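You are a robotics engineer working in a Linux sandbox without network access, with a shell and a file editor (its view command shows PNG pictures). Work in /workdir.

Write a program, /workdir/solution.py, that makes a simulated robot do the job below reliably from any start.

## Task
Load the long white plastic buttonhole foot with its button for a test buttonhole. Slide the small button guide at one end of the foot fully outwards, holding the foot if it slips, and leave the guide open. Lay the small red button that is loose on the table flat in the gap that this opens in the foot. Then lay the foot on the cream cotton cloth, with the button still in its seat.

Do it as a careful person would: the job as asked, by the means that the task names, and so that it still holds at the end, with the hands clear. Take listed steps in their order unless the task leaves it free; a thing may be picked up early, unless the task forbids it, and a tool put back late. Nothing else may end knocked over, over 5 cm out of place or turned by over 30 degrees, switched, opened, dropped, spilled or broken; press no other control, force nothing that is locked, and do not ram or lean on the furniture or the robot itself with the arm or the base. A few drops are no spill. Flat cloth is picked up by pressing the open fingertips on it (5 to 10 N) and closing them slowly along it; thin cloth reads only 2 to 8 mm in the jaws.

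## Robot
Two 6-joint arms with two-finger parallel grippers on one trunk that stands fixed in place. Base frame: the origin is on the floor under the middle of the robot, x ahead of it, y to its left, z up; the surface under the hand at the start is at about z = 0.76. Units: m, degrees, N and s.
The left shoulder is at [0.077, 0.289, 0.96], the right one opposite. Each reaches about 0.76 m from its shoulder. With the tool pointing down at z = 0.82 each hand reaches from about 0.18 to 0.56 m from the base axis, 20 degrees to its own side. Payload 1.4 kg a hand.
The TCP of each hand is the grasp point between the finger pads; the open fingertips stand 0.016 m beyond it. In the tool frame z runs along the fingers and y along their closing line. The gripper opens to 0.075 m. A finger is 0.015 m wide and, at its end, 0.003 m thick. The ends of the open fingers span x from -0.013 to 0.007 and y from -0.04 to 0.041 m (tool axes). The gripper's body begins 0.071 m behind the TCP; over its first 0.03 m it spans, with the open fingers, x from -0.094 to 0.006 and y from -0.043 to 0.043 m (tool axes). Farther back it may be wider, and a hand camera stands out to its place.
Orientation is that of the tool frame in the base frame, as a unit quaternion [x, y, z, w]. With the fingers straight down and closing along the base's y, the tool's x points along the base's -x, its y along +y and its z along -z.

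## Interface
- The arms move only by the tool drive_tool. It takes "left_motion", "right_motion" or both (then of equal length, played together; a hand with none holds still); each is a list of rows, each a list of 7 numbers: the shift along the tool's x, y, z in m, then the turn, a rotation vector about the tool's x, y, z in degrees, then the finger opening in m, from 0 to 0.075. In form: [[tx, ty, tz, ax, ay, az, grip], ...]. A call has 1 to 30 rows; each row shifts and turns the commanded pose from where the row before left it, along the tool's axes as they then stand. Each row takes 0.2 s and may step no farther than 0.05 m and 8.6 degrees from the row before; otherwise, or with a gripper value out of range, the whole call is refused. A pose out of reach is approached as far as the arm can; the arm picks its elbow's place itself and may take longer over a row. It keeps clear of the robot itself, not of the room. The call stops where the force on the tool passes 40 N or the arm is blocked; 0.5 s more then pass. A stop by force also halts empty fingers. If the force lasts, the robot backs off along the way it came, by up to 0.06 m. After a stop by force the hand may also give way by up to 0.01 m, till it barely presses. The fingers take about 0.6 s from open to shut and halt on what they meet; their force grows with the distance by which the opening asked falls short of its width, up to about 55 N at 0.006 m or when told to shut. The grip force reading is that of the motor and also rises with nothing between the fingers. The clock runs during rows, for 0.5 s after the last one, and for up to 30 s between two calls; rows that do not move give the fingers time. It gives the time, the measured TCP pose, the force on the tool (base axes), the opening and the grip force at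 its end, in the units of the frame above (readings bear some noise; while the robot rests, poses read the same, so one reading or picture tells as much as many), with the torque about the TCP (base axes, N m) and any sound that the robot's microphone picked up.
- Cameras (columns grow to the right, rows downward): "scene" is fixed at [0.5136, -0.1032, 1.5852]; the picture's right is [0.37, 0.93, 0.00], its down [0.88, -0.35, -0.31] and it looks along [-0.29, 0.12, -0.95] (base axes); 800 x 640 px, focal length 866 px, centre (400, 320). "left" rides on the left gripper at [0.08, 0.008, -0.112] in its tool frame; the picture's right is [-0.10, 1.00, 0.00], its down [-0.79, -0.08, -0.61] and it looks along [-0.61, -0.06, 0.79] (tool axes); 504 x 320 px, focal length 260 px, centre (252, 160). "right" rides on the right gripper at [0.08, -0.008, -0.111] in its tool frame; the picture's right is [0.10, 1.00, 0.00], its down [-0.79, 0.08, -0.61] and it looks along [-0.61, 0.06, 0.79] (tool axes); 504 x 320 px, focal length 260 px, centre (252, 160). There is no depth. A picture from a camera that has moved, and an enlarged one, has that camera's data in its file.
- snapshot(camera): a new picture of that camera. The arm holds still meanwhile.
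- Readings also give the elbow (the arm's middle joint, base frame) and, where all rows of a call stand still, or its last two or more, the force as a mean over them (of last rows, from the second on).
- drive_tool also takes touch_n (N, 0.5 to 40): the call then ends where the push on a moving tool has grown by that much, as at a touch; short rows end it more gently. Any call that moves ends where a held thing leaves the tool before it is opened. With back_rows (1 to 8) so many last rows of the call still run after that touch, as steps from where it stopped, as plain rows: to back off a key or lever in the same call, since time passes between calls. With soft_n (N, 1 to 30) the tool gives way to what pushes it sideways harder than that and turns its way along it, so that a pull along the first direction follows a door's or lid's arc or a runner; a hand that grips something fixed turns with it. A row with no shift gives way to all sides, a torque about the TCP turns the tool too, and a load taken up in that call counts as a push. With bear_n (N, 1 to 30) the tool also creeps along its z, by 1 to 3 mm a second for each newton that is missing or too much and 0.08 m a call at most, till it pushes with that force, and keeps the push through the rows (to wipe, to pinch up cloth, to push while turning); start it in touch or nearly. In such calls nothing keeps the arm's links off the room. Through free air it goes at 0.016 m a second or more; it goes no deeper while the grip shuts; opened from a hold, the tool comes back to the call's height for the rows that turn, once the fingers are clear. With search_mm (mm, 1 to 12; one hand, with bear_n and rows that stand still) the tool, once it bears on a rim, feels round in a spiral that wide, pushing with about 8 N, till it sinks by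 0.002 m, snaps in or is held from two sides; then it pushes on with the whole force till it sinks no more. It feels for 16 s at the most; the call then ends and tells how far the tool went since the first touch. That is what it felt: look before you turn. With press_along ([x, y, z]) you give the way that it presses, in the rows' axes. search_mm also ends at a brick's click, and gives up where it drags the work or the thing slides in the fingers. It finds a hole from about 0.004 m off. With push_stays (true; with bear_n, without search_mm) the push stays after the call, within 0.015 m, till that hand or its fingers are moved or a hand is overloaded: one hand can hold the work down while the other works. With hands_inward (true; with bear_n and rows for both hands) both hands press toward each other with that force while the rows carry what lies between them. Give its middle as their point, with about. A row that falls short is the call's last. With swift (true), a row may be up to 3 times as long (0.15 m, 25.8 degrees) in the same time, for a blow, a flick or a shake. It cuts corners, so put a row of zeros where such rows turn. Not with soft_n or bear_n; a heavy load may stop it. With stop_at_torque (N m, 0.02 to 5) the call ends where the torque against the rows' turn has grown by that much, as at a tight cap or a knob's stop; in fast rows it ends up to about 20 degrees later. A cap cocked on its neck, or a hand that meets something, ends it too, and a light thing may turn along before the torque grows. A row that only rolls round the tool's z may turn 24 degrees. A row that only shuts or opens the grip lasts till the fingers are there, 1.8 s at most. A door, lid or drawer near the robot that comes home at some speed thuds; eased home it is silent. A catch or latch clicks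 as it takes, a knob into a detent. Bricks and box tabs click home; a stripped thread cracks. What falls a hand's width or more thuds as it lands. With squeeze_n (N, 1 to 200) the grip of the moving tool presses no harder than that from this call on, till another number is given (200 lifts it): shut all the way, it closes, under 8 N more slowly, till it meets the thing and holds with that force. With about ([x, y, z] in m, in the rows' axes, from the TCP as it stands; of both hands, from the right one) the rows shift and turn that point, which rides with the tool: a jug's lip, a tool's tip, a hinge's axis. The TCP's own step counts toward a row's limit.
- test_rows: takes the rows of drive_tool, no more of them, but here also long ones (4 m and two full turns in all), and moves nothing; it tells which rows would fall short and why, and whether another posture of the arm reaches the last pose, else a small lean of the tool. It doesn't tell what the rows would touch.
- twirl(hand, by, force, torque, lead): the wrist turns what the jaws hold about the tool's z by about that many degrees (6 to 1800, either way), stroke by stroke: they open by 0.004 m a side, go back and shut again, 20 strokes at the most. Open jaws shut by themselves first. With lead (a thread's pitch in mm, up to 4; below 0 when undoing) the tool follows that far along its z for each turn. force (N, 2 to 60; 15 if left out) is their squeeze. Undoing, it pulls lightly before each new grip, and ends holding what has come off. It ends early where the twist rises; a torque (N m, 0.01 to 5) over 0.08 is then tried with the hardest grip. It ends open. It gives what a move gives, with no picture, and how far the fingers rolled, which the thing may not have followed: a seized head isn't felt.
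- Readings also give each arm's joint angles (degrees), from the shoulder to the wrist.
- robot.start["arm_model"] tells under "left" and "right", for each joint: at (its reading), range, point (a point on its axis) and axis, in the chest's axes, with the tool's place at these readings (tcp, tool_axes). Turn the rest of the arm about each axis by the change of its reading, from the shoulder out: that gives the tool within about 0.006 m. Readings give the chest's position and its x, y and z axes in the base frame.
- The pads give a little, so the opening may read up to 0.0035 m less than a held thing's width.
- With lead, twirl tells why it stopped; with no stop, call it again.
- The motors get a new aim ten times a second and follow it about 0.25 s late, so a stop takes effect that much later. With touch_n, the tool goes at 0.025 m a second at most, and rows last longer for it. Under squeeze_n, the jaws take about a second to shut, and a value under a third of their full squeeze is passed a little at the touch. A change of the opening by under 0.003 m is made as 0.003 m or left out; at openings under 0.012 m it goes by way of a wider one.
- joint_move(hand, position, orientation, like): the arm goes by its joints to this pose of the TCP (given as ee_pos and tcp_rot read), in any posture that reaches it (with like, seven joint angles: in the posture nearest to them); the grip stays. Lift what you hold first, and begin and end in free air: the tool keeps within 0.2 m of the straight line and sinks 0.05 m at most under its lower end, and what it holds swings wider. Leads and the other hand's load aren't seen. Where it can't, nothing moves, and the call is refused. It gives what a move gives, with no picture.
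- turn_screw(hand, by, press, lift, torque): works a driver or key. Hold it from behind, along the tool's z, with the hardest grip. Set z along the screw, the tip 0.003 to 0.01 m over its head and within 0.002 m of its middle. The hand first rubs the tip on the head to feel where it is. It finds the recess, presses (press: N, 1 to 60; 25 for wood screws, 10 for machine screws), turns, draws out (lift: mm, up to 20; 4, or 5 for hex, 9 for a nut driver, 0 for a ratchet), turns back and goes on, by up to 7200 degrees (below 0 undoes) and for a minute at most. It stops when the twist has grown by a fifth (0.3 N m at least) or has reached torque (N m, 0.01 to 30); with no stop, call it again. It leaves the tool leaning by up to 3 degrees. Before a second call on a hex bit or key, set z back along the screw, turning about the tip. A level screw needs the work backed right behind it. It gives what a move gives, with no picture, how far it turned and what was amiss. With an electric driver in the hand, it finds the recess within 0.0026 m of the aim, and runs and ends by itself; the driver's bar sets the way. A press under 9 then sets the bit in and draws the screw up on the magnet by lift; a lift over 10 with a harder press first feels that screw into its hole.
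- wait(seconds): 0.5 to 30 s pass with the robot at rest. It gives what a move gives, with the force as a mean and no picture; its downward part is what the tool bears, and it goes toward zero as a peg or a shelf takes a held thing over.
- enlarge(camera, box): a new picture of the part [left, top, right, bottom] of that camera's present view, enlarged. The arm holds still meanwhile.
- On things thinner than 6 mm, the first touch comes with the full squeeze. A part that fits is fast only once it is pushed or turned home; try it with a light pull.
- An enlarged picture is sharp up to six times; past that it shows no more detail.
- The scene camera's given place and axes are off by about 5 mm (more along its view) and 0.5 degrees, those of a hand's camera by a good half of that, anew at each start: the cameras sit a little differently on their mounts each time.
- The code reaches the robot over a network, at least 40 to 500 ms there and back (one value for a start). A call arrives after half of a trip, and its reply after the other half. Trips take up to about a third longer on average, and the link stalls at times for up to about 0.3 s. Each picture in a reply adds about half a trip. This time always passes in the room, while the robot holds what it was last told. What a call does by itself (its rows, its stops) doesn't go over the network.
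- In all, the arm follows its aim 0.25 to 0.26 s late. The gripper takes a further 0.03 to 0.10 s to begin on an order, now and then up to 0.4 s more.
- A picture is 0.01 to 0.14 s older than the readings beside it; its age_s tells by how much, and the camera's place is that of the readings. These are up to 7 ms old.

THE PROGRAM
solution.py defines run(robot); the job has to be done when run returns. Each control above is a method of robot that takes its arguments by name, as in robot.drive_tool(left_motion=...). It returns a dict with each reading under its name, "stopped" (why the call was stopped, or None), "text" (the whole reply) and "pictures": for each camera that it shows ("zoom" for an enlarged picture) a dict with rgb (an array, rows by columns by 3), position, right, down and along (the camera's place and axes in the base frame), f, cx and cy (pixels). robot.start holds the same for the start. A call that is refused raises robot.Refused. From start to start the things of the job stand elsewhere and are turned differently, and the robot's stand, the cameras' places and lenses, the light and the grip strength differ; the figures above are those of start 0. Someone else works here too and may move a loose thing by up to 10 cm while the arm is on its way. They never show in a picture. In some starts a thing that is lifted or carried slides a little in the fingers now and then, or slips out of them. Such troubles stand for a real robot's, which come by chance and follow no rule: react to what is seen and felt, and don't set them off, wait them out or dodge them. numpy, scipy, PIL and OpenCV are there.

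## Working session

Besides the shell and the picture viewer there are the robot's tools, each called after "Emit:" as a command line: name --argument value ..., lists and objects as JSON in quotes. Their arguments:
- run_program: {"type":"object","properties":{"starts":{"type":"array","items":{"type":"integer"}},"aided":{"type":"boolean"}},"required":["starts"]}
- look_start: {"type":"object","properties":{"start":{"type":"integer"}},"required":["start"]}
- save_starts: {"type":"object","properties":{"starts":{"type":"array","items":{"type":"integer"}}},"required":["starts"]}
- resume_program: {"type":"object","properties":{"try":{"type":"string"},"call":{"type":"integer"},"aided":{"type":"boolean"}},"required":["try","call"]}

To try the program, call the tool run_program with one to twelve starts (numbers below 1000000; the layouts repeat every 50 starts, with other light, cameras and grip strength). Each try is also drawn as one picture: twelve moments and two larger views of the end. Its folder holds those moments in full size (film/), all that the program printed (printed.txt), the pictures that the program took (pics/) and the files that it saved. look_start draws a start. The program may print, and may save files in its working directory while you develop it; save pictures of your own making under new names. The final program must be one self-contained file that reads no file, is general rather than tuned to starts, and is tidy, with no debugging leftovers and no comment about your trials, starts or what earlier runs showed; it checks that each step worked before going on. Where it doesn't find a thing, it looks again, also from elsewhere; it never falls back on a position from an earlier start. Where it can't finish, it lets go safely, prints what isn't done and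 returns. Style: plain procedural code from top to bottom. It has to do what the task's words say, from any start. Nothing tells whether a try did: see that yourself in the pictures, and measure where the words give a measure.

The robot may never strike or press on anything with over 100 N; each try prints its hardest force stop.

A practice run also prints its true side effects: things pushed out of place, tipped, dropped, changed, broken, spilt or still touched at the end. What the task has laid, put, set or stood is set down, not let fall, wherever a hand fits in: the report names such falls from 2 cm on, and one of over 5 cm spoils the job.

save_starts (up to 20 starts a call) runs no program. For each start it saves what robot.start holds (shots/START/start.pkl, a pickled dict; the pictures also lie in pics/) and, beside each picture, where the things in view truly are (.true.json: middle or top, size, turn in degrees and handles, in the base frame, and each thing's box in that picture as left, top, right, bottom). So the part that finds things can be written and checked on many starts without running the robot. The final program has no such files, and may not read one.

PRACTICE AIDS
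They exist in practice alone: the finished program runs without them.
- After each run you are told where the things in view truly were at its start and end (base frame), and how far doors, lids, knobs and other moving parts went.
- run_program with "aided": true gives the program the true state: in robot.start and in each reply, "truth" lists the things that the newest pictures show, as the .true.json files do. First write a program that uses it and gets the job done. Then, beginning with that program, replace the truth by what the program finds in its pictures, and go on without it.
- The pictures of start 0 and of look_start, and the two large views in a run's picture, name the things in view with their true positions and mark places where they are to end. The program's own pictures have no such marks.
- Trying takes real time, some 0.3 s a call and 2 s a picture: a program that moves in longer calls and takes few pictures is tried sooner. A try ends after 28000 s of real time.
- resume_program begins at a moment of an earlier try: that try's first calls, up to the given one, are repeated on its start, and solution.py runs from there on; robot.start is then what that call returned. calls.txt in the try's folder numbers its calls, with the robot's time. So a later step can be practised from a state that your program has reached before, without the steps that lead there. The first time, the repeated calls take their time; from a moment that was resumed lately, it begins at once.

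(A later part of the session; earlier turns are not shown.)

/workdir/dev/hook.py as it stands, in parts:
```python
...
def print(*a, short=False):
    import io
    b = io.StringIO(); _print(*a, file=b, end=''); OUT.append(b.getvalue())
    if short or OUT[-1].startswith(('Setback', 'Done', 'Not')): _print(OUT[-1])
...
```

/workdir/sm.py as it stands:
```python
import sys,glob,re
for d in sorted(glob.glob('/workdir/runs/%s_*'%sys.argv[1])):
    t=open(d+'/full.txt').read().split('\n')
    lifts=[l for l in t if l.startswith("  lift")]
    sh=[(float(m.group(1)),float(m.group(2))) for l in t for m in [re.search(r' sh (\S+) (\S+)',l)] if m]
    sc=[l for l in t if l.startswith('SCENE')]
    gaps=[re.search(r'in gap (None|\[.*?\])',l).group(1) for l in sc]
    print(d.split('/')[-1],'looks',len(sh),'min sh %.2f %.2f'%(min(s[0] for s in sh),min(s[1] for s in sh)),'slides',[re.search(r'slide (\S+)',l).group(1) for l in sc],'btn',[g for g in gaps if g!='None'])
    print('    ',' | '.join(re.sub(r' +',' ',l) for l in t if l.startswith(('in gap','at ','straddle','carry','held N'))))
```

Emit:
run_program --starts '[326,329,330,331,333,335,336,337,366,374]' --aided true

```text
start 326: the program ran to its end; ended at 280 s after 199 calls; force stops 0; side effects: none; picture: runs/025_start326/film.png
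truly, at the start (base frame, m): button guide plate middle [0.393, -0.064, 0.763], slid to 0.012 (shut 0.012, open 0.028); small button middle [0.428, 0.093, 0.761], turned -151.0 degrees; button seat top [0.392, -0.075, 0.763], turned 175.0 degrees; white buttonhole foot middle [0.399, -0.01, 0.764], turned 175.0 degrees; cotton sample piece middle [0.52, -0.018, 0.76], its own corners [[0.441, 0.047, 0.761], [0.447, -0.081, 0.76], [0.594, -0.08, 0.761], [0.588, 0.047, 0.76]], 100% lying open; small button middle [0.46, -0.122, 0.761], turned -27.0 degrees; zigzag presser foot middle [0.514, -0.215, 0.763], turned -90.0 degrees; spare bobbin middle [0.525, -0.275, 0.766], turned -52.0 degrees; buttonhole foot carriage middle [0.4, 0.016, 0.762], slid to -0.0 (shut 0.0, open 0.034); large button middle [0.565, -0.115, 0.761], turned -77.0 degrees; bobbin cover latch middle [0.619, -0.321, 0.847], slid to -0.0 (shut 0.0, open 0.003); accessory tray middle [0.621, -0.296, 0.812], slid to 0.0 (shut 0.0, open 0.1); cloth offcut middle [0.489, 0.167, 0.761], its own corners [[0.448, 0.193, 0.76], [0.48, 0.13, 0.76], [0.529, 0.142, 0.76], [0.497, 0.205, 0.76]], 100% lying open; bobbin cover middle [0.623, -0.351, 0.847], turned -90.0 degrees; thread bobbin middle [0.624, -0.351, 0.84], turned -44.0 degrees; lint brush middle [0.449, 0.258, 0.763], turned -78.0 degrees
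truly, at the end (base frame, m): button guide plate middle [0.563, -0.042, 0.764], slid to 0.0278 (shut 0.012, open 0.028); small button middle [0.565, -0.044, 0.765], turned -87.0 degrees; button seat top [0.558, -0.039, 0.764], turned -125.0 degrees; white buttonhole foot middle [0.506, 0.0, 0.765], turned -125.0 degrees; cotton sample piece middle [0.515, -0.014, 0.76], its own corners [[0.433, 0.046, 0.761], [0.446, -0.081, 0.76], [0.593, -0.072, 0.761], [0.58, 0.055, 0.76]], 100% lying open; lint brush middle [0.449, 0.258, 0.763], turned -78.0 degrees; spare bobbin middle [0.525, -0.275, 0.766], turned -52.0 degrees; thimble middle [0.53, 0.265, 0.771], turned -90.0 degrees; creased cotton piece middle [0.528, 0.531, 0.773], its own corners [[0.423, 0.663, 0.774], [0.417, 0.42, 0.783], [0.617, 0.406, 0.774], [0.627, 0.649, 0.773]], 100% lying open; zigzag presser foot middle [0.514, -0.215, 0.763], turned -90.0 degrees; pressing board middle [0.525, 0.535, 0.766], turned -90.0 degrees; cloth offcut middle [0.489, 0.167, 0.761], its own corners [[0.448, 0.193, 0.76], [0.48, 0.13, 0.76], [0.529, 0.142, 0.76], [0.497, 0.205, 0.76]], 100% lying open; small button middle [0.46, -0.122, 0.761], turned -27.0 degrees; sewing machine middle [0.642, -0.42, 0.937], turned -90.0 degrees; accessory tray middle [0.621, -0.296, 0.812], slid to 0.0 (shut 0.0, open 0.1); tailors chalk middle [0.569, 0.122, 0.763], turned -64.0 degrees
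truly, parts that move: button guide plate slides from 12 (shut) to 28 (open) mm: 12 at the start, 12 to 28 on the way, 27.8 at the end; buttonhole foot carriage slides from 0 (shut) to 34 (open) mm: -0 at the start, -0.1 to -0 on the way, -0 at the end; bobbin cover latch slides from 0 (shut) to 3 (open) mm: -0 at the start, -0 to -0 on the way, -0 at the end; accessory tray slides from 0 (shut) to 100 (open) mm: 0 at the start, 0 to 0 on the way, 0 at the end; feed dogs slides from 0 (shut) to 3 (open) mm: 0 at the start, 0 to 0 on the way, 0 at the end
Setback: the button is no longer where it was
  TEXT 146 ['stopped in row 12 (left hand): the held thing left the tool; the commanded pose is now the measured one']
Setback: the left arm stopped: stopped in row 12 (left hand): the held thing left the tool; the commanded pose is now the measured one
Done.

start 329: the program ran to its end; ended at 215 s after 171 calls; force stops 0; side effects: none; picture: runs/025_start329/film.png
truly, at the start (base frame, m): button guide plate middle [0.319, 0.039, 0.763], slid to 0.012 (shut 0.012, open 0.028); small button middle [0.373, 0.038, 0.761], turned 41.0 degrees; button seat top [0.317, 0.05, 0.763], turned 13.0 degrees; white buttonhole foot middle [0.33, -0.015, 0.764], turned 13.0 degrees; cotton sample piece middle [0.52, -0.068, 0.76], its own corners [[0.441, -0.003, 0.761], [0.447, -0.131, 0.76], [0.594, -0.13, 0.761], [0.588, -0.003, 0.76]], 100% lying open; buttonhole foot carriage middle [0.338, -0.039, 0.762], slid to -0.0 (shut 0.0, open 0.034); small button middle [0.46, -0.172, 0.761], turned -27.0 degrees; lint brush middle [0.449, 0.208, 0.763], turned -78.0 degrees; cloth offcut middle [0.489, 0.117, 0.761], its own corners [[0.448, 0.143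, 0.76], [0.48, 0.08, 0.76], [0.529, 0.092, 0.76], [0.497, 0.155, 0.76]], 100% lying open; thimble middle [0.53, 0.215, 0.771], turned -90.0 degrees; zigzag presser foot middle [0.514, -0.265, 0.763], turned -90.0 degrees; large button middle [0.565, -0.165, 0.761], turned -77.0 degrees; tailors chalk middle [0.569, 0.072, 0.763], turned -64.0 degrees; spare bobbin middle [0.525, -0.325, 0.766], turned -52.0 degrees; start and stop key middle [0.587, -0.375, 0.946], slid to -0.0 (shut 0.0, open 0.003); large button middle [0.644, 0.151, 0.765], turned -55.0 degrees
truly, at the end (base frame, m): button guide plate middle [0.476, -0.031, 0.764], slid to 0.0271 (shut 0.012, open 0.028); small button middle [0.48, -0.032, 0.765], turned 180.0 degrees; button seat top [0.48, -0.034, 0.764], turned 48.0 degrees; white buttonhole foot middle [0.528, -0.079, 0.765], turned 48.0 degrees; cotton sample piece middle [0.52, -0.068, 0.761], its own corners [[0.441, -0.005, 0.761], [0.449, -0.132, 0.76], [0.595, -0.129, 0.761], [0.587, -0.002, 0.76]], 100% lying open; lint brush middle [0.449, 0.208, 0.763], turned -78.0 degrees; spare bobbin middle [0.525, -0.325, 0.766], turned -52.0 degrees; creased cotton piece middle [0.528, 0.481, 0.773], its own corners [[0.423, 0.613, 0.774], [0.417, 0.37, 0.783], [0.617, 0.356, 0.774], [0.627, 0.599, 0.773]], 100% lying open; zigzag presser foot middle [0.514, -0.265, 0.763], turned -90.0 degrees; pressing board middle [0.525, 0.485, 0.766], turned -90.0 degrees; small button middle [0.46, -0.172, 0.761], turned -27.0 degrees; thimble middle [0.53, 0.215, 0.771], turned -90.0 degrees; bobbin cover latch middle [0.619, -0.371, 0.847], slid to -0.0 (shut 0.0, open 0.003); bobbin cover middle [0.623, -0.401, 0.847], turned -90.0 degrees; thread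 bobbin middle [0.624, -0.401, 0.84], turned -44.0 degrees; accessory tray middle [0.621, -0.346, 0.812], slid to 0.0 (shut 0.0, open 0.1)
truly, parts that move: button guide plate slides from 12 (shut) to 28 (open) mm: 12 at the start, 12 to 28 on the way, 27.1 at the end; buttonhole foot carriage slides from 0 (shut) to 34 (open) mm: -0 at the start, -0.1 to 0.1 on the way, -0 at the end; start and stop key slides from 0 (shut) to 3 (open) mm: -0 at the start, -0 to -0 on the way, -0 at the end; accessory tray slides from 0 (shut) to 100 (open) mm: 0 at the start, 0 to 0 on the way, 0 at the end; bobbin cover latch slides from 0 (shut) to 3 (open) mm: -0 at the start, -0 to -0 on the way, -0 at the end
Done.

start 330: the program ran to its end; ended at 230 s after 162 calls; force stops 0; side effects: none; picture: runs/025_start330/film.png
truly, at the start (base frame, m): button guide plate middle [0.337, 0.0, 0.763], slid to 0.012 (shut 0.012, open 0.028); small button middle [0.35, 0.114, 0.761], turned 61.0 degrees; button seat top [0.329, -0.007, 0.763], turned 135.0 degrees; white buttonhole foot middle [0.377, 0.038, 0.764], turned 135.0 degrees; cotton sample piece middle [0.52, 0.032, 0.76], its own corners [[0.441, 0.097, 0.761], [0.447, -0.031, 0.76], [0.594, -0.03, 0.761], [0.588, 0.097, 0.76]], 100% lying open; small button middle [0.46, -0.072, 0.761], turned -27.0 degrees; cloth offcut middle [0.489, 0.217, 0.761], its own corners [[0.448, 0.243, 0.76], [0.48, 0.18, 0.76], [0.529, 0.192, 0.76], [0.497, 0.255, 0.76]], 100% lying open; buttonhole foot carriage middle [0.393, 0.057, 0.762], slid to -0.0 (shut 0.0, open 0.034); lint brush middle [0.449, 0.308, 0.763], turned -78.0 degrees; zigzag presser foot middle [0.514, -0.165, 0.763], turned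 -90.0 degrees; large button middle [0.565, -0.065, 0.761], turned -77.0 degrees; tailors chalk middle [0.569, 0.172, 0.763], turned -64.0 degrees; accessory tray middle [0.621, -0.246, 0.812], slid to 0.0 (shut 0.0, open 0.1); large button middle [0.644, 0.251, 0.765], turned -55.0 degrees; small button middle [0.661, 0.244, 0.765], turned -51.0 degrees; large button middle [0.664, 0.262, 0.765], turned -31.0 degrees
truly, at the end (base frame, m): button guide plate middle [0.484, -0.009, 0.764], slid to 0.0278 (shut 0.012, open 0.028); small button middle [0.488, -0.006, 0.765], turned -39.0 degrees; button seat top [0.488, -0.005, 0.764], turned 127.0 degrees; white buttonhole foot middle [0.541, 0.033, 0.765], turned 127.0 degrees; cotton sample piece middle [0.521, 0.032, 0.76], its own corners [[0.443, 0.096, 0.761], [0.448, -0.031, 0.76], [0.595, -0.03, 0.761], [0.589, 0.097, 0.76]], 100% lying open; lint brush middle [0.449, 0.308, 0.763], turned -78.0 degrees; thimble middle [0.53, 0.315, 0.771], turned -90.0 degrees; cloth offcut middle [0.489, 0.217, 0.761], its own corners [[0.448, 0.243, 0.76], [0.48, 0.18, 0.76], [0.529, 0.192, 0.76], [0.497, 0.255, 0.76]], 100% lying open; spare bobbin middle [0.525, -0.225, 0.766], turned -52.0 degrees; pressing board middle [0.525, 0.585, 0.766], turned -90.0 degrees; zigzag presser foot middle [0.514, -0.165, 0.763], turned -90.0 degrees; sewing machine middle [0.642, -0.37, 0.937], turned -90.0 degrees; accessory tray middle [0.621, -0.246, 0.812], slid to 0.0 (shut 0.0, open 0.1); tailors chalk middle [0.569, 0.172, 0.763], turned -64.0 degrees; small button middle [0.46, -0.072, 0.761], turned -27.0 degrees; small button middle [0.641, 0.215, 0.765], turned -11.0 degrees
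truly, parts that move: button guide plate slides from 12 (shut) to 28 (open) mm: 12 at the start, 12 to 28 on the way, 27.8 at the end; buttonhole foot carriage slides from 0 (shut) to 34 (open) mm: -0 at the start, -0.1 to 0.1 on the way, 0 at the end; accessory tray slides from 0 (shut) to 100 (open) mm: 0 at the start, 0 to 0 on the way, 0 at the end
Done.

start 331: the program ran to its end; ended at 269 s after 167 calls; force stops 0; side effects: none; picture: runs/025_start331/film.png
truly, at the start (base frame, m): button guide plate middle [0.366, 0.089, 0.763], slid to 0.012 (shut 0.012, open 0.028); small button middle [0.416, 0.055, 0.761], turned 18.0 degrees; button seat top [0.37, 0.098, 0.763], turned -20.0 degrees; white buttonhole foot middle [0.346, 0.037, 0.764], turned -20.0 degrees; cotton sample piece middle [0.52, -0.018, 0.76], its own corners [[0.441, 0.047, 0.761], [0.447, -0.081, 0.76], [0.594, -0.08, 0.761], [0.588, 0.047, 0.76]], 100% lying open; small button middle [0.46, -0.122, 0.761], turned -27.0 degrees; buttonhole foot carriage middle [0.339, 0.013, 0.762], slid to -0.0 (shut 0.0, open 0.034); zigzag presser foot middle [0.514, -0.215, 0.763], turned -90.0 degrees; large button middle [0.565, -0.115, 0.761], turned -77.0 degrees; spare bobbin middle [0.525, -0.275, 0.766], turned -52.0 degrees; lint brush middle [0.449, 0.258, 0.763], turned -78.0 degrees; cloth offcut middle [0.489, 0.167, 0.761], its own corners [[0.448, 0.193, 0.76], [0.48, 0.13, 0.76], [0.529, 0.142, 0.76], [0.497, 0.205, 0.76]], 100% lying open; accessory tray middle [0.621, -0.296, 0.812], slid to 0.0 (shut 0.0, open 0.1); thimble middle [0.53, 0.265, 0.771], turned -90.0 degrees; bobbin cover middle [0.623, -0.351, 0.847], turned -90.0 degrees; tailors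 chalk middle [0.569, 0.122, 0.763], turned -64.0 degrees
truly, at the end (base frame, m): button guide plate middle [0.56, 0.018, 0.764], slid to 0.028 (shut 0.012, open 0.028); small button middle [0.557, 0.014, 0.765], turned -126.0 degrees; button seat top [0.557, 0.013, 0.764], turned -47.0 degrees; white buttonhole foot middle [0.507, -0.03, 0.765], turned -47.0 degrees; cotton sample piece middle [0.519, -0.018, 0.76], its own corners [[0.441, 0.046, 0.761], [0.446, -0.081, 0.76], [0.593, -0.08, 0.761], [0.588, 0.047, 0.76]], 100% lying open; lint brush middle [0.449, 0.258, 0.763], turned -78.0 degrees; spare bobbin middle [0.525, -0.275, 0.766], turned -52.0 degrees; thimble middle [0.53, 0.265, 0.771], turned -90.0 degrees; creased cotton piece middle [0.528, 0.531, 0.773], its own corners [[0.423, 0.663, 0.774], [0.417, 0.42, 0.783], [0.617, 0.406, 0.774], [0.627, 0.649, 0.773]], 100% lying open; zigzag presser foot middle [0.514, -0.215, 0.763], turned -90.0 degrees; pressing board middle [0.525, 0.535, 0.766], turned -90.0 degrees; cloth offcut middle [0.489, 0.167, 0.761], its own corners [[0.448, 0.193, 0.76], [0.48, 0.13, 0.76], [0.529, 0.142, 0.76], [0.497, 0.205, 0.76]], 100% lying open; bobbin cover middle [0.623, -0.351, 0.847], turned -90.0 degrees; small button middle [0.46, -0.122, 0.761], turned -27.0 degrees; accessory tray middle [0.621, -0.296, 0.812], slid to 0.0 (shut 0.0, open 0.1); sewing machine middle [0.642, -0.42, 0.937], turned -90.0 degrees
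truly, parts that move: button guide plate slides from 12 (shut) to 28 (open) mm: 12 at the start, 12 to 28 on the way, 28 at the end; buttonhole foot carriage slides from 0 (shut) to 34 (open) mm: -0 at the start, -0.1 to -0 on the way, -0 at the end; accessory tray slides from 0 (shut) to 100 (open) mm: 0 at the start, 0 to 0 on the way, 0 at the end; needle bar slides from 0 (shut) to 30 (open) mm: 0 at the start, 0 to 0 on the way, 0 at the end
  TEXT 65 ['stopped in row 14 (left hand): the held thing left the tool; the commanded pose is now the measured one']
Setback: the left arm stopped: stopped in row 14 (left hand): the held thing left the tool; the commanded pose is now the measured one
Done.

start 333: the program ran to its end; ended at 221 s after 146 calls; force stops 0; side effects: none; picture: runs/025_start333/film.png
truly, at the start (base frame, m): button guide plate middle [0.379, -0.058, 0.763], slid to 0.012 (shut 0.012, open 0.028); small button middle [0.436, 0.046, 0.761], turned 158.0 degrees; button seat top [0.389, -0.059, 0.763], turned -91.0 degrees; white buttonhole foot middle [0.324, -0.056, 0.764], turned -91.0 degrees; cotton sample piece middle [0.52, -0.068, 0.76], its own corners [[0.441, -0.003, 0.761], [0.447, -0.131, 0.76], [0.594, -0.13, 0.761], [0.588, -0.003, 0.76]], 100% lying open; small button middle [0.46, -0.172, 0.761], turned -27.0 degrees; buttonhole foot carriage middle [0.298, -0.057, 0.762], slid to -0.0 (shut 0.0, open 0.034); zigzag presser foot middle [0.514, -0.265, 0.763], turned -90.0 degrees; lint brush middle [0.449, 0.208, 0.763], turned -78.0 degrees; cloth offcut middle [0.489, 0.117, 0.761], its own corners [[0.448, 0.143, 0.76], [0.48, 0.08, 0.76], [0.529, 0.092, 0.76], [0.497, 0.155, 0.76]],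 100% lying open; spare bobbin middle [0.525, -0.325, 0.766], turned -52.0 degrees; thread tension dial middle [0.584, -0.437, 1.008], turned to 0.0 degrees (shut -50.0, open 50.0); large button middle [0.565, -0.165, 0.761], turned -77.0 degrees; bobbin cover latch middle [0.619, -0.371, 0.847], slid to -0.0 (shut 0.0, open 0.003); thimble middle [0.53, 0.215, 0.771], turned -90.0 degrees; accessory tray middle [0.621, -0.346, 0.812], slid to 0.0 (shut 0.0, open 0.1)
truly, at the end (base frame, m): button guide plate middle [0.566, -0.03, 0.764], slid to 0.028 (shut 0.012, open 0.028); small button middle [0.564, -0.032, 0.765], turned 49.0 degrees; button seat top [0.562, -0.034, 0.764], turned -50.0 degrees; white buttonhole foot middle [0.51, -0.075, 0.765], turned -50.0 degrees; cotton sample piece middle [0.519, -0.069, 0.76], its own corners [[0.441, -0.004, 0.761], [0.446, -0.131, 0.76], [0.593, -0.131, 0.761], [0.588, -0.003, 0.76]], 100% lying open; lint brush middle [0.449, 0.208, 0.763], turned -78.0 degrees; spare bobbin middle [0.525, -0.325, 0.766], turned -52.0 degrees; creased cotton piece middle [0.528, 0.481, 0.773], its own corners [[0.423, 0.613, 0.774], [0.417, 0.37, 0.783], [0.617, 0.356, 0.774], [0.627, 0.599, 0.773]], 100% lying open; pressing board middle [0.525, 0.485, 0.766], turned -90.0 degrees; zigzag presser foot middle [0.514, -0.265, 0.763], turned -90.0 degrees; small button middle [0.46, -0.172, 0.761], turned -27.0 degrees; thimble middle [0.53, 0.215, 0.771], turned -90.0 degrees; bobbin cover latch middle [0.619, -0.371, 0.847], slid to -0.0 (shut 0.0, open 0.003); bobbin cover middle [0.623, -0.401, 0.847], turned -90.0 degrees; accessory tray middle [0.621, -0.346, 0.812], slid to 0.0 (shut 0.0, open 0.1); cloth offcut middle [0.489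, 0.117, 0.761], its own corners [[0.448, 0.143, 0.76], [0.48, 0.08, 0.76], [0.529, 0.092, 0.76], [0.497, 0.155, 0.76]], 100% lying open
truly, parts that move: button guide plate slides from 12 (shut) to 28 (open) mm: 12 at the start, 12 to 28 on the way, 28 at the end; buttonhole foot carriage slides from 0 (shut) to 34 (open) mm: -0 at the start, -0 to 0.1 on the way, -0 at the end; thread tension dial turns from -50 (shut) to 50 (open) degrees: 0 at the start, 0 to 0 on the way, 0 at the end; bobbin cover latch slides from 0 (shut) to 3 (open) mm: -0 at the start, -0 to -0 on the way, -0 at the end; accessory tray slides from 0 (shut) to 100 (open) mm: 0 at the start, 0 to 0 on the way, 0 at the end; presser foot lever turns from 0 (shut) to 55 (open) degrees: 0.8 at the start, 0.8 to 0.8 on the way, 0.8 at the end
Done.

start 335: the program ran to its end; ended at 314 s after 229 calls; force stops 0; side effects: none; picture: runs/025_start335/film.png
truly, at the start (base frame, m): button guide plate middle [0.317, 0.031, 0.763], slid to 0.012 (shut 0.012, open 0.028); small button middle [0.436, 0.054, 0.761], turned -56.0 degrees; button seat top [0.307, 0.034, 0.763], turned 79.0 degrees; white buttonhole foot middle [0.371, 0.02, 0.764], turned 79.0 degrees; cotton sample piece middle [0.52, -0.068, 0.76], its own corners [[0.441, -0.003, 0.761], [0.447, -0.131, 0.76], [0.594, -0.13, 0.761], [0.588, -0.003, 0.76]], 100% lying open; lint brush middle [0.449, 0.208, 0.763], turned -78.0 degrees; cloth offcut middle [0.489, 0.117, 0.761], its own corners [[0.448, 0.143, 0.76], [0.48, 0.08, 0.76], [0.529, 0.092, 0.76], [0.497, 0.155, 0.76]], 100% lying open; buttonhole foot carriage middle [0.396, 0.017, 0.762], slid to -0.0 (shut 0.0, open 0.034); thimble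 middle [0.53, 0.215, 0.771], turned -90.0 degrees; small button middle [0.46, -0.172, 0.761], turned -27.0 degrees; tailors chalk middle [0.569, 0.072, 0.763], turned -64.0 degrees; zigzag presser foot middle [0.514, -0.265, 0.763], turned -90.0 degrees; large button middle [0.565, -0.165, 0.761], turned -77.0 degrees; large button middle [0.644, 0.151, 0.765], turned -55.0 degrees; large button middle [0.659, 0.199, 0.765], turned -22.0 degrees; small button middle [0.663, 0.181, 0.765], turned -25.0 degrees
truly, at the end (base frame, m): button guide plate middle [0.563, -0.103, 0.764], slid to 0.028 (shut 0.012, open 0.028); small button middle [0.558, -0.102, 0.765], turned 140.0 degrees; button seat top [0.558, -0.1, 0.764], turned -130.0 degrees; white buttonhole foot middle [0.508, -0.057, 0.765], turned -130.0 degrees; cotton sample piece middle [0.519, -0.068, 0.76], its own corners [[0.441, -0.003, 0.761], [0.447, -0.131, 0.76], [0.594, -0.129, 0.761], [0.588, -0.002, 0.76]], 100% lying open; lint brush middle [0.449, 0.208, 0.763], turned -78.0 degrees; spare bobbin middle [0.525, -0.325, 0.766], turned -52.0 degrees; zigzag presser foot middle [0.514, -0.265, 0.763], turned -90.0 degrees; pressing board middle [0.525, 0.485, 0.766], turned -90.0 degrees; small button middle [0.46, -0.172, 0.761], turned -27.0 degrees; thimble middle [0.53, 0.215, 0.771], turned -90.0 degrees; bobbin cover latch middle [0.619, -0.371, 0.847], slid to -0.0 (shut 0.0, open 0.003); accessory tray middle [0.621, -0.346, 0.812], slid to 0.0 (shut 0.0, open 0.1); cloth offcut middle [0.489, 0.117, 0.761], its own corners [[0.448, 0.143, 0.76], [0.48, 0.08, 0.76], [0.529, 0.092, 0.76], [0.497, 0.155, 0.76]], 100% lying open; sewing machine middle [0.642, -0.47, 0.937], turned -90.0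 degrees; large button middle [0.565, -0.165, 0.761], turned -77.0 degrees
truly, parts that move: button guide plate slides from 12 (shut) to 28 (open) mm: 12 at the start, 12 to 28 on the way, 28 at the end; buttonhole foot carriage slides from 0 (shut) to 34 (open) mm: -0 at the start, -0.1 to 0.1 on the way, -0 at the end; accessory tray slides from 0 (shut) to 100 (open) mm: 0 at the start, 0 to 0 on the way, 0 at the end; needle bar slides from 0 (shut) to 30 (open) mm: 0 at the start, 0 to 0 on the way, 0 at the end; presser foot holder slides from 0 (shut) to 7 (open) mm: 0.1 at the start, 0.1 to 0.1 on the way, 0.1 at the end; bobbin cover latch slides from 0 (shut) to 3 (open) mm: -0 at the start, -0 to -0 on the way, -0 at the end
Done.

start 336: the program ran to its end; ended at 227 s after 163 calls; force stops 0; side effects: none; picture: runs/025_start336/film.png
truly, at the start (base frame, m): button guide plate middle [0.44, 0.075, 0.763], slid to 0.012 (shut 0.012, open 0.028); small button middle [0.392, 0.175, 0.761], turned 55.0 degrees; button seat top [0.45, 0.075, 0.763], turned -82.0 degrees; white buttonhole foot middle [0.385, 0.068, 0.764], turned -82.0 degrees; cotton sample piece middle [0.57, 0.032, 0.76], its own corners [[0.491, 0.097, 0.761], [0.497, -0.031, 0.76], [0.644, -0.03, 0.761], [0.638, 0.097, 0.76]], 100% lying open; buttonhole foot carriage middle [0.36, 0.063, 0.762], slid to -0.0 (shut 0.0, open 0.034); small button middle [0.51, -0.072, 0.761], turned -27.0 degrees; lint brush middle [0.499, 0.308, 0.763], turned -78.0 degrees; cloth offcut middle [0.539, 0.217, 0.761], its own corners [[0.498, 0.243, 0.76], [0.53, 0.18, 0.76], [0.579, 0.192, 0.76], [0.547, 0.255, 0.76]], 100% lying open; zigzag presser foot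 middle [0.564, -0.165, 0.763], turned -90.0 degrees; thimble middle [0.58, 0.315, 0.771], turned -90.0 degrees; large button middle [0.615, -0.065, 0.761], turned -77.0 degrees; spare bobbin middle [0.575, -0.225, 0.766], turned -52.0 degrees; tailors chalk middle [0.619, 0.172, 0.763], turned -64.0 degrees; accessory tray middle [0.671, -0.246, 0.812], slid to 0.0 (shut 0.0, open 0.1); large button middle [0.709, 0.299, 0.765], turned -22.0 degrees
truly, at the end (base frame, m): button guide plate middle [0.611, 0.006, 0.764], slid to 0.028 (shut 0.012, open 0.028); small button middle [0.607, 0.008, 0.765], turned 58.0 degrees; button seat top [0.606, 0.008, 0.764], turned -127.0 degrees; white buttonhole foot middle [0.555, 0.05, 0.765], turned -127.0 degrees; cotton sample piece middle [0.569, 0.033, 0.76], its own corners [[0.491, 0.098, 0.761], [0.496, -0.03, 0.76], [0.643, -0.03, 0.761], [0.638, 0.098, 0.76]], 100% lying open; lint brush middle [0.499, 0.308, 0.763], turned -78.0 degrees; thimble middle [0.58, 0.315, 0.771], turned -90.0 degrees; cloth offcut middle [0.539, 0.217, 0.761], its own corners [[0.498, 0.243, 0.76], [0.53, 0.18, 0.76], [0.579, 0.192, 0.76], [0.547, 0.255, 0.76]], 100% lying open; spare bobbin middle [0.575, -0.225, 0.766], turned -52.0 degrees; creased cotton piece middle [0.578, 0.581, 0.773], its own corners [[0.473, 0.713, 0.774], [0.467, 0.47, 0.783], [0.667, 0.456, 0.774], [0.677, 0.699, 0.773]], 100% lying open; zigzag presser foot middle [0.564, -0.165, 0.763], turned -90.0 degrees; pressing board middle [0.575, 0.585, 0.766], turned -90.0 degrees; sewing machine middle [0.692, -0.37, 0.937], turned -90.0 degrees; small button middle [0.51, -0.072, 0.761], turned -27.0 degrees; tailors chalk middle [0.619, 0.172, 0.763], turned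 -64.0 degrees; accessory tray middle [0.671, -0.246, 0.812], slid to 0.0 (shut 0.0, open 0.1)
truly, parts that move: button guide plate slides from 12 (shut) to 28 (open) mm: 12 at the start, 12 to 28 on the way, 28 at the end; buttonhole foot carriage slides from 0 (shut) to 34 (open) mm: -0 at the start, -0.1 to 0.1 on the way, -0 at the end; accessory tray slides from 0 (shut) to 100 (open) mm: 0 at the start, 0 to 0 on the way, 0 at the end
  TEXT 65 ['stopped in row 9 (left hand): the held thing left the tool; the commanded pose is now the measured one']
Setback: the left arm stopped: stopped in row 9 (left hand): the held thing left the tool; the commanded pose is now the measured one
Done.

start 337: the program ran to its end; ended at 268 s after 153 calls; force stops 0; side effects: none; picture: runs/025_start337/film.png
truly, at the start (base frame, m): button guide plate middle [0.415, -0.012, 0.763], slid to 0.012 (shut 0.012, open 0.028); small button middle [0.408, 0.119, 0.761], turned -158.0 degrees; button seat top [0.416, -0.023, 0.763], turned -171.0 degrees; white buttonhole foot middle [0.407, 0.042, 0.764], turned -171.0 degrees; cotton sample piece middle [0.52, 0.032, 0.76], its own corners [[0.441, 0.097, 0.761], [0.447, -0.031, 0.76], [0.594, -0.03, 0.761], [0.588, 0.097, 0.76]], 100% lying open; small button middle [0.46, -0.072, 0.761], turned -27.0 degrees; zigzag presser foot middle [0.514, -0.165, 0.763], turned -90.0 degrees; spare bobbin middle [0.525, -0.225, 0.766], turned -52.0 degrees; large button middle [0.565, -0.065, 0.761], turned -77.0 degrees; buttonhole foot carriage middle [0.401, 0.067, 0.762], slid to -0.0 (shut 0.0, open 0.034); bobbin cover latch middle [0.619, -0.271, 0.847], slid to -0.0 (shut 0.0, open 0.003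); accessory tray middle [0.621, -0.246, 0.812], slid to 0.0 (shut 0.0, open 0.1); cloth offcut middle [0.489, 0.217, 0.761], its own corners [[0.448, 0.243, 0.76], [0.48, 0.18, 0.76], [0.529, 0.192, 0.76], [0.497, 0.255, 0.76]], 100% lying open; lint brush middle [0.449, 0.308, 0.763], turned -78.0 degrees; sewing machine middle [0.642, -0.37, 0.937], turned -90.0 degrees; tailors chalk middle [0.569, 0.172, 0.763], turned -64.0 degrees
truly, at the end (base frame, m): button guide plate middle [0.479, -0.005, 0.764], slid to 0.028 (shut 0.012, open 0.028); small button middle [0.482, -0.002, 0.765], turned 7.0 degrees; button seat top [0.483, -0.001, 0.764], turned 129.0 degrees; white buttonhole foot middle [0.535, 0.039, 0.765], turned 129.0 degrees; cotton sample piece middle [0.523, 0.033, 0.76], its own corners [[0.445, 0.097, 0.761], [0.451, -0.03, 0.76], [0.598, -0.029, 0.761], [0.591, 0.098, 0.76]], 100% lying open; lint brush middle [0.449, 0.308, 0.763], turned -78.0 degrees; thimble middle [0.53, 0.315, 0.771], turned -90.0 degrees; cloth offcut middle [0.489, 0.217, 0.761], its own corners [[0.448, 0.243, 0.76], [0.48, 0.18, 0.76], [0.529, 0.192, 0.76], [0.497, 0.255, 0.76]], 100% lying open; spare bobbin middle [0.525, -0.225, 0.766], turned -52.0 degrees; creased cotton piece middle [0.528, 0.581, 0.773], its own corners [[0.423, 0.713, 0.774], [0.417, 0.47, 0.783], [0.617, 0.456, 0.774], [0.627, 0.699, 0.773]], 100% lying open; pressing board middle [0.525, 0.585, 0.766], turned -90.0 degrees; zigzag presser foot middle [0.514, -0.165, 0.763], turned -90.0 degrees; sewing machine middle [0.642, -0.37, 0.937], turned -90.0 degrees; accessory tray middle [0.621, -0.246, 0.812], slid to 0.0 (shut 0.0, open 0.1); small button middle [0.46, -0.072, 0.761],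 turned -27.0 degrees; tailors chalk middle [0.569, 0.172, 0.763], turned -64.0 degrees
truly, parts that move: button guide plate slides from 12 (shut) to 28 (open) mm: 12 at the start, 12 to 28 on the way, 28 at the end; buttonhole foot carriage slides from 0 (shut) to 34 (open) mm: -0 at the start, -0 to 0.1 on the way, -0 at the end; bobbin cover latch slides from 0 (shut) to 3 (open) mm: -0 at the start, -0 to -0 on the way, -0 at the end; accessory tray slides from 0 (shut) to 100 (open) mm: 0 at the start, 0 to 0 on the way, 0 at the end
Done.

start 366: the program ran to its end; ended at 246 s after 146 calls; force stops 0; side effects: none; picture: runs/025_start366/film.png
truly, at the start (base frame, m): button guide plate middle [0.308, -0.119, 0.763], slid to 0.012 (shut 0.012, open 0.028); small button middle [0.364, 0.029, 0.761], turned -144.0 degrees; button seat top [0.312, -0.129, 0.763], turned -154.0 degrees; white buttonhole foot middle [0.285, -0.069, 0.764], turned -154.0 degrees; cotton sample piece middle [0.47, -0.068, 0.76], its own corners [[0.391, -0.003, 0.761], [0.397, -0.131, 0.76], [0.544, -0.13, 0.761], [0.538, -0.002, 0.76]], 100% lying open; small button middle [0.41, -0.172, 0.761], turned -27.0 degrees; reverse key middle [0.537, -0.375, 0.972], slid to -0.0 (shut 0.0, open 0.003); start and stop key middle [0.537, -0.375, 0.946], slid to -0.0 (shut 0.0, open 0.003); buttonhole foot carriage middle [0.272, -0.047, 0.762], slid to -0.0 (shut 0.0, open 0.034); zigzag presser foot middle [0.465, -0.265, 0.763], turned -90.0 degrees; spare bobbin middle [0.475, -0.325, 0.766], turned -52.0 degrees; large button middle [0.515, -0.165, 0.761], turned -77.0 degrees; thread tension dial middle [0.534, -0.437, 1.008], turned to 0.0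 degrees (shut -50.0, open 50.0); bobbin cover latch middle [0.569, -0.37, 0.847], slid to -0.0 (shut 0.0, open 0.003); cloth offcut middle [0.439, 0.118, 0.761], its own corners [[0.398, 0.143, 0.76], [0.43, 0.08, 0.76], [0.479, 0.092, 0.76], [0.447, 0.155, 0.76]], 100% lying open; accessory tray middle [0.571, -0.346, 0.812], slid to 0.0 (shut 0.0, open 0.1)
truly, at the end (base frame, m): button guide plate middle [0.422, -0.105, 0.764], slid to 0.028 (shut 0.012, open 0.028); small button middle [0.424, -0.102, 0.765], turned -159.0 degrees; button seat top [0.426, -0.101, 0.764], turned 133.0 degrees; white buttonhole foot middle [0.475, -0.057, 0.765], turned 133.0 degrees; cotton sample piece middle [0.47, -0.068, 0.76], its own corners [[0.391, -0.003, 0.761], [0.397, -0.131, 0.76], [0.544, -0.13, 0.761], [0.538, -0.002, 0.76]], 100% lying open; start and stop key middle [0.537, -0.375, 0.946], slid to -0.0 (shut 0.0, open 0.003); reverse key middle [0.537, -0.375, 0.972], slid to -0.0 (shut 0.0, open 0.003); thread tension dial middle [0.534, -0.437, 1.008], turned to 0.0 degrees (shut -50.0, open 50.0); spare bobbin middle [0.475, -0.325, 0.766], turned -52.0 degrees; lint brush middle [0.399, 0.208, 0.763], turned -78.0 degrees; creased cotton piece middle [0.478, 0.481, 0.773], its own corners [[0.373, 0.613, 0.774], [0.367, 0.37, 0.783], [0.567, 0.356, 0.774], [0.577, 0.599, 0.773]], 100% lying open; pressing board middle [0.475, 0.485, 0.766], turned -90.0 degrees; zigzag presser foot middle [0.465, -0.265, 0.763], turned -90.0 degrees; small button middle [0.41, -0.172, 0.761], turned -27.0 degrees; bobbin cover latch middle [0.569, -0.37, 0.847], slid to -0.0 (shut 0.0, open 0.003); thimble middle [0.48, 0.215, 0.771], turned -90.0 degrees
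truly, parts that move: button guide plate slides from 12 (shut) to 28 (open) mm: 12 at the start, 12 to 28 on the way, 28 at the end; reverse key slides from 0 (shut) to 3 (open) mm: -0 at the start, -0 to -0 on the way, -0 at the end; start and stop key slides from 0 (shut) to 3 (open) mm: -0 at the start, -0 to -0 on the way, -0 at the end; buttonhole foot carriage slides from 0 (shut) to 34 (open) mm: -0 at the start, -0.1 to 0.1 on the way, 0 at the end; thread tension dial turns from -50 (shut) to 50 (open) degrees: 0 at the start, 0 to 0 on the way, 0 at the end; bobbin cover latch slides from 0 (shut) to 3 (open) mm: -0 at the start, -0 to -0 on the way, -0 at the end; accessory tray slides from 0 (shut) to 100 (open) mm: 0 at the start, 0 to 0 on the way, 0 at the end
Setback: the foot is no longer where it was
Done.

start 374: the program ran to its end; ended at 203 s after 143 calls; force stops 0; side effects: none; picture: runs/025_start374/film.png
truly, at the start (base frame, m): button guide plate middle [0.43, 0.012, 0.764], slid to 0.012 (shut 0.012, open 0.028); small button middle [0.434, 0.085, 0.761], turned 155.0 degrees; button seat top [0.44, 0.007, 0.763], turned -109.0 degrees; white buttonhole foot middle [0.379, 0.031, 0.765], turned -109.0 degrees; cotton sample piece middle [0.52, -0.018, 0.76], its own corners [[0.441, 0.047, 0.761], [0.447, -0.081, 0.76], [0.594, -0.08, 0.761], [0.588, 0.048, 0.76]], 100% lying open; buttonhole foot carriage middle [0.354, 0.038, 0.762], slid to -0.0 (shut 0.0, open 0.034); lint brush middle [0.449, 0.258, 0.763], turned -78.0 degrees; cloth offcut middle [0.489, 0.168, 0.761], its own corners [[0.448, 0.193, 0.76], [0.48, 0.13, 0.76], [0.529, 0.142, 0.76], [0.497, 0.205, 0.76]], 100% lying open;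 small button middle [0.46, -0.122, 0.761], turned -27.0 degrees; thimble middle [0.53, 0.265, 0.771], turned -90.0 degrees; tailors chalk middle [0.569, 0.122, 0.763], turned -64.0 degrees; zigzag presser foot middle [0.515, -0.215, 0.763], turned -90.0 degrees; large button middle [0.565, -0.115, 0.761], turned -77.0 degrees; spare bobbin middle [0.525, -0.275, 0.766], turned -52.0 degrees; small button middle [0.641, 0.165, 0.765], turned -11.0 degrees; large button middle [0.644, 0.201, 0.765], turned -55.0 degrees
truly, at the end (base frame, m): button guide plate middle [0.563, -0.056, 0.764], slid to 0.028 (shut 0.012, open 0.028); small button middle [0.559, -0.053, 0.765], turned 152.0 degrees; button seat top [0.558, -0.053, 0.764], turned -129.0 degrees; white buttonhole foot middle [0.508, -0.01, 0.765], turned -129.0 degrees; cotton sample piece middle [0.52, -0.018, 0.76], its own corners [[0.442, 0.046, 0.761], [0.448, -0.081, 0.76], [0.595, -0.08, 0.761], [0.589, 0.047, 0.76]], 100% lying open; lint brush middle [0.449, 0.258, 0.763], turned -78.0 degrees; spare bobbin middle [0.525, -0.275, 0.766], turned -52.0 degrees; thimble middle [0.53, 0.265, 0.771], turned -90.0 degrees; pressing board middle [0.525, 0.535, 0.766], turned -90.0 degrees; zigzag presser foot middle [0.515, -0.215, 0.763], turned -90.0 degrees; cloth offcut middle [0.489, 0.168, 0.761], its own corners [[0.448, 0.193, 0.76], [0.48, 0.13, 0.76], [0.529, 0.142, 0.76], [0.497, 0.205, 0.76]], 100% lying open; bobbin cover middle [0.623, -0.35, 0.847], turned -90.0 degrees; bobbin cover latch middle [0.619, -0.32, 0.847], slid to -0.0 (shut 0.0, open 0.003); thread bobbin middle [0.624, -0.35, 0.84], turned -44.0 degrees; small button middle [0.46, -0.122, 0.761], turned -27.0 degrees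; sewing machine middle [0.642, -0.42, 0.937], turned -90.0 degrees
truly, parts that move: button guide plate slides from 12 (shut) to 28 (open) mm: 12 at the start, 12 to 28 on the way, 28 at the end; buttonhole foot carriage slides from 0 (shut) to 34 (open) mm: -0 at the start, -0.1 to 0.1 on the way, -0 at the end; bobbin cover latch slides from 0 (shut) to 3 (open) mm: -0 at the start, -0 to -0 on the way, -0 at the end; accessory tray slides from 0 (shut) to 100 (open) mm: 0 at the start, 0 to 0 on the way, 0 at the end
  TEXT 92 ['stopped in row 2 (left hand): the held thing left the tool; the commanded pose is now the measured one']
Setback: the left arm stopped: stopped in row 2 (left hand): the held thing left the tool; the commanded pose is now the measured one
Done.
```

```bash
cd /workdir; head -1 runs/025_start326/full.txt; python3 sm.py 025 | grep -v "^   " | cut -c1-260; python3 - <<'EOF'
import json,glob
f=glob.glob('/workdir/shots/0/pics/*scene*.true.json') or glob.glob('/workdir/shots/*/pics/*scene*.true.json')
d=json.load(open(f[0])); d=d if isinstance(d,list) else d.get('things',d)
for t in d:
    if 'seat' in t['name'] or 'guide' in t['name'] or 'goal' in t['name'] or 'buttonhole foot' in t['name']: print(t)
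EOF
grep -v "look\|sank" runs/025_start374/full.txt | cut -c1-150 | sed -n 10,36p;  grep -v "look\|sank\|lift" runs/025_start329/full.txt | cut -c1-150 | tail -14
```

```text
2.3.5 4.12.0 1.16.1 2
025_start326 looks 26 min sh 0.89 0.77 slides ['0.1', '16.1', '16.1', '16.0', '15.8', '15.8'] btn ['[69.3 -1.8  3. ]', '[73.8 -1.1  3. ]', '[73.8 -1.   3. ]']
025_start329 looks 18 min sh 0.71 0.27 slides ['-0.0', '15.1', '15.1', '15.3'] btn ['[66.1 -0.9  3. ]', '[67.3 -1.1  3. ]']
025_start330 looks 18 min sh 0.90 0.68 slides ['-0.0', '15.7', '15.8', '15.9'] btn ['[66.   0.8  3. ]', '[66.1  1.9  3. ]']
025_start331 looks 17 min sh 0.80 0.78 slides ['-0.1', '15.9', '15.9', '15.9', '15.7'] btn ['[65.7  0.   3. ]', '[65.7  0.1  3. ]']
025_start333 looks 15 min sh 0.91 0.50 slides ['-0.3', '15.8', '15.7', '15.7'] btn ['[68.4  0.4  3. ]', '[68.5  0.3  3. ]']
025_start335 looks 26 min sh 0.90 0.72 slides ['-0.1', '15.9', '15.9', '14.9', '15.5', '14.7'] btn ['[66.2  0.3  3. ]', '[66.1  0.5  3. ]', '[66.5 -0.1  3. ]', '[66.2 -1.2  3. ]']
025_start336 looks 18 min sh 0.80 0.52 slides ['-0.2', '15.8', '15.8', '15.8', '15.5'] btn ['[65.9  0.5  3. ]', '[65.8  0.3  3. ]']
025_start337 looks 16 min sh 0.95 0.87 slides ['-0.1', '15.9', '15.9', '15.9'] btn ['[66.9  0.2  3. ]', '[66.9  0.3  3. ]']
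025_start366 looks 16 min sh 0.69 0.83 slides ['-0.0', '0.0', '16.0', '16.0', '15.8'] btn ['[67.7 -0.9  3. ]', '[67.7 -0.4  3. ]']
025_start374 looks 14 min sh 0.93 0.50 slides ['-0.8', '15.2', '15.2', '15.1'] btn ['[66.4 -0.4  3. ]', '[66.6  0.2  3. ]']
{'name': 'button guide plate', 'centre': [0.348, -0.084, 0.763], 'handles': [[0.345, -0.097, 0.766]], 'moves': 'slides', 'axis': [-0.15, -0.99, 0.0], 'now': 0.012, 'shut_open': [0.012, 0.028], 'box': [341, 405, 392, 430]}
{'name': 'button seat', 'top': [0.346, -0.094, 0.763], 'size': [0.024, 0.024], 'yaw': 171.0}
{'name': 'white buttonhole foot', 'centre': [0.358, -0.03, 0.764], 'size': [0.024, 0.107, 0.009], 'yaw': 171.0, 'tilt': 0, 'foot_top_z': [0.76, 0.769], 'box': [359, 382, 473, 428]}
{'name': 'buttonhole foot carriage', 'centre': [0.36, -0.004, 0.762], 'moves': 'slides', 'axis': [-0.15, -0.99, 0.0], 'now': -0.0, 'shut_open': [0.0, 0.034], 'box': [432, 390, 455, 408]}
at button [-3.2  1.1 -0. ]
at button [ 0.6 -1.1 -0. ]
  grip 85 0.0 gap 0.0143 [434.8  84.1 759.5] 116.0
  grip 86 0.0 gap 0.0143 [434.8  84.1 759.5] 117.4
held [ 0.2 -0.1 -0.4] 0.0143
  TEXT 92 ['stopped in row 2 (left hand): the held thing left the tool; the commanded pose is now the measured one']
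Setback: the left arm stopped: stopped in row 2 (left hand): the held thing left the tool; the commanded pose is now the measured one
SCENE foot [367.8  31.6 760. ] yaw -19.4 slide 15.2 shares 0.98 0.94 button None in gap [66.4 -0.4  3. ] cloth [520. -21. 760.] 0 0.90
carry 0.0 -0.035 3.141592653589793 18
straddle [-0.1 -0.3 -0.4]
  grip 120 0.0 gap 0.0206 [340.1  31.1 760.1] 167.8
  grip 121 0.0 gap 0.0206 [340.1  31.1 760.1] 169.2
  pic 123 tip [337.9  28.2 771.1] gap 0.0206
  pic 125 tip [488.   -6.5 779.5] gap 0.0206
  pic 129 tip [481.4   0.3 760.7] gap 0.0206
  lift 1.8909187244350303
  pic 137 tip [478.8  -2.2 787.5] gap 0.033
SCENE foot [506.1 -13.  760. ] yaw -39.4 slide 15.1 shares 0.98 0.94 button None in gap [66.6  0.2  3. ] cloth [520. -21. 760.] 0 0.87
Done.
held [-1.8  0.1 -0.1] 0.0143
held [-2.   0.  -0.1] 0.014
at seat [-0.2 -0.1 -0.2]
SCENE foot [343.4 -27.6 760. ] yaw 102.5 slide 15.1 shares 0.99 0.96 button None in gap [66.1 -0.9  3. ] cloth [529. -72. 760.] 0 0.89
carry 0.0 0.026000000000000002 0 7
straddle [-0.3  1.  -0.4]
  grip 139 0.0 gap 0.0203 [326.7   6.2 764.3] 173.7
  grip 140 0.0 gap 0.0203 [326.7   6.2 764.4] 175.1
  pic 142 tip [325.4   5.  777.4] gap 0.0203
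  pic 144 tip [505.  -48.2 781.3] gap 0.0203
  pic 150 tip [513.4 -56.7 762.6] gap 0.0203
  pic 165 tip [512.7 -56.3 790.6] gap 0.0325
SCENE foot [540.6 -83.1 760. ] yaw 137.4 slide 15.3 shares 0.99 0.96 button None in gap [67.3 -1.1  3. ] cloth [532. -72. 760.] 0 0.86
Done.
```

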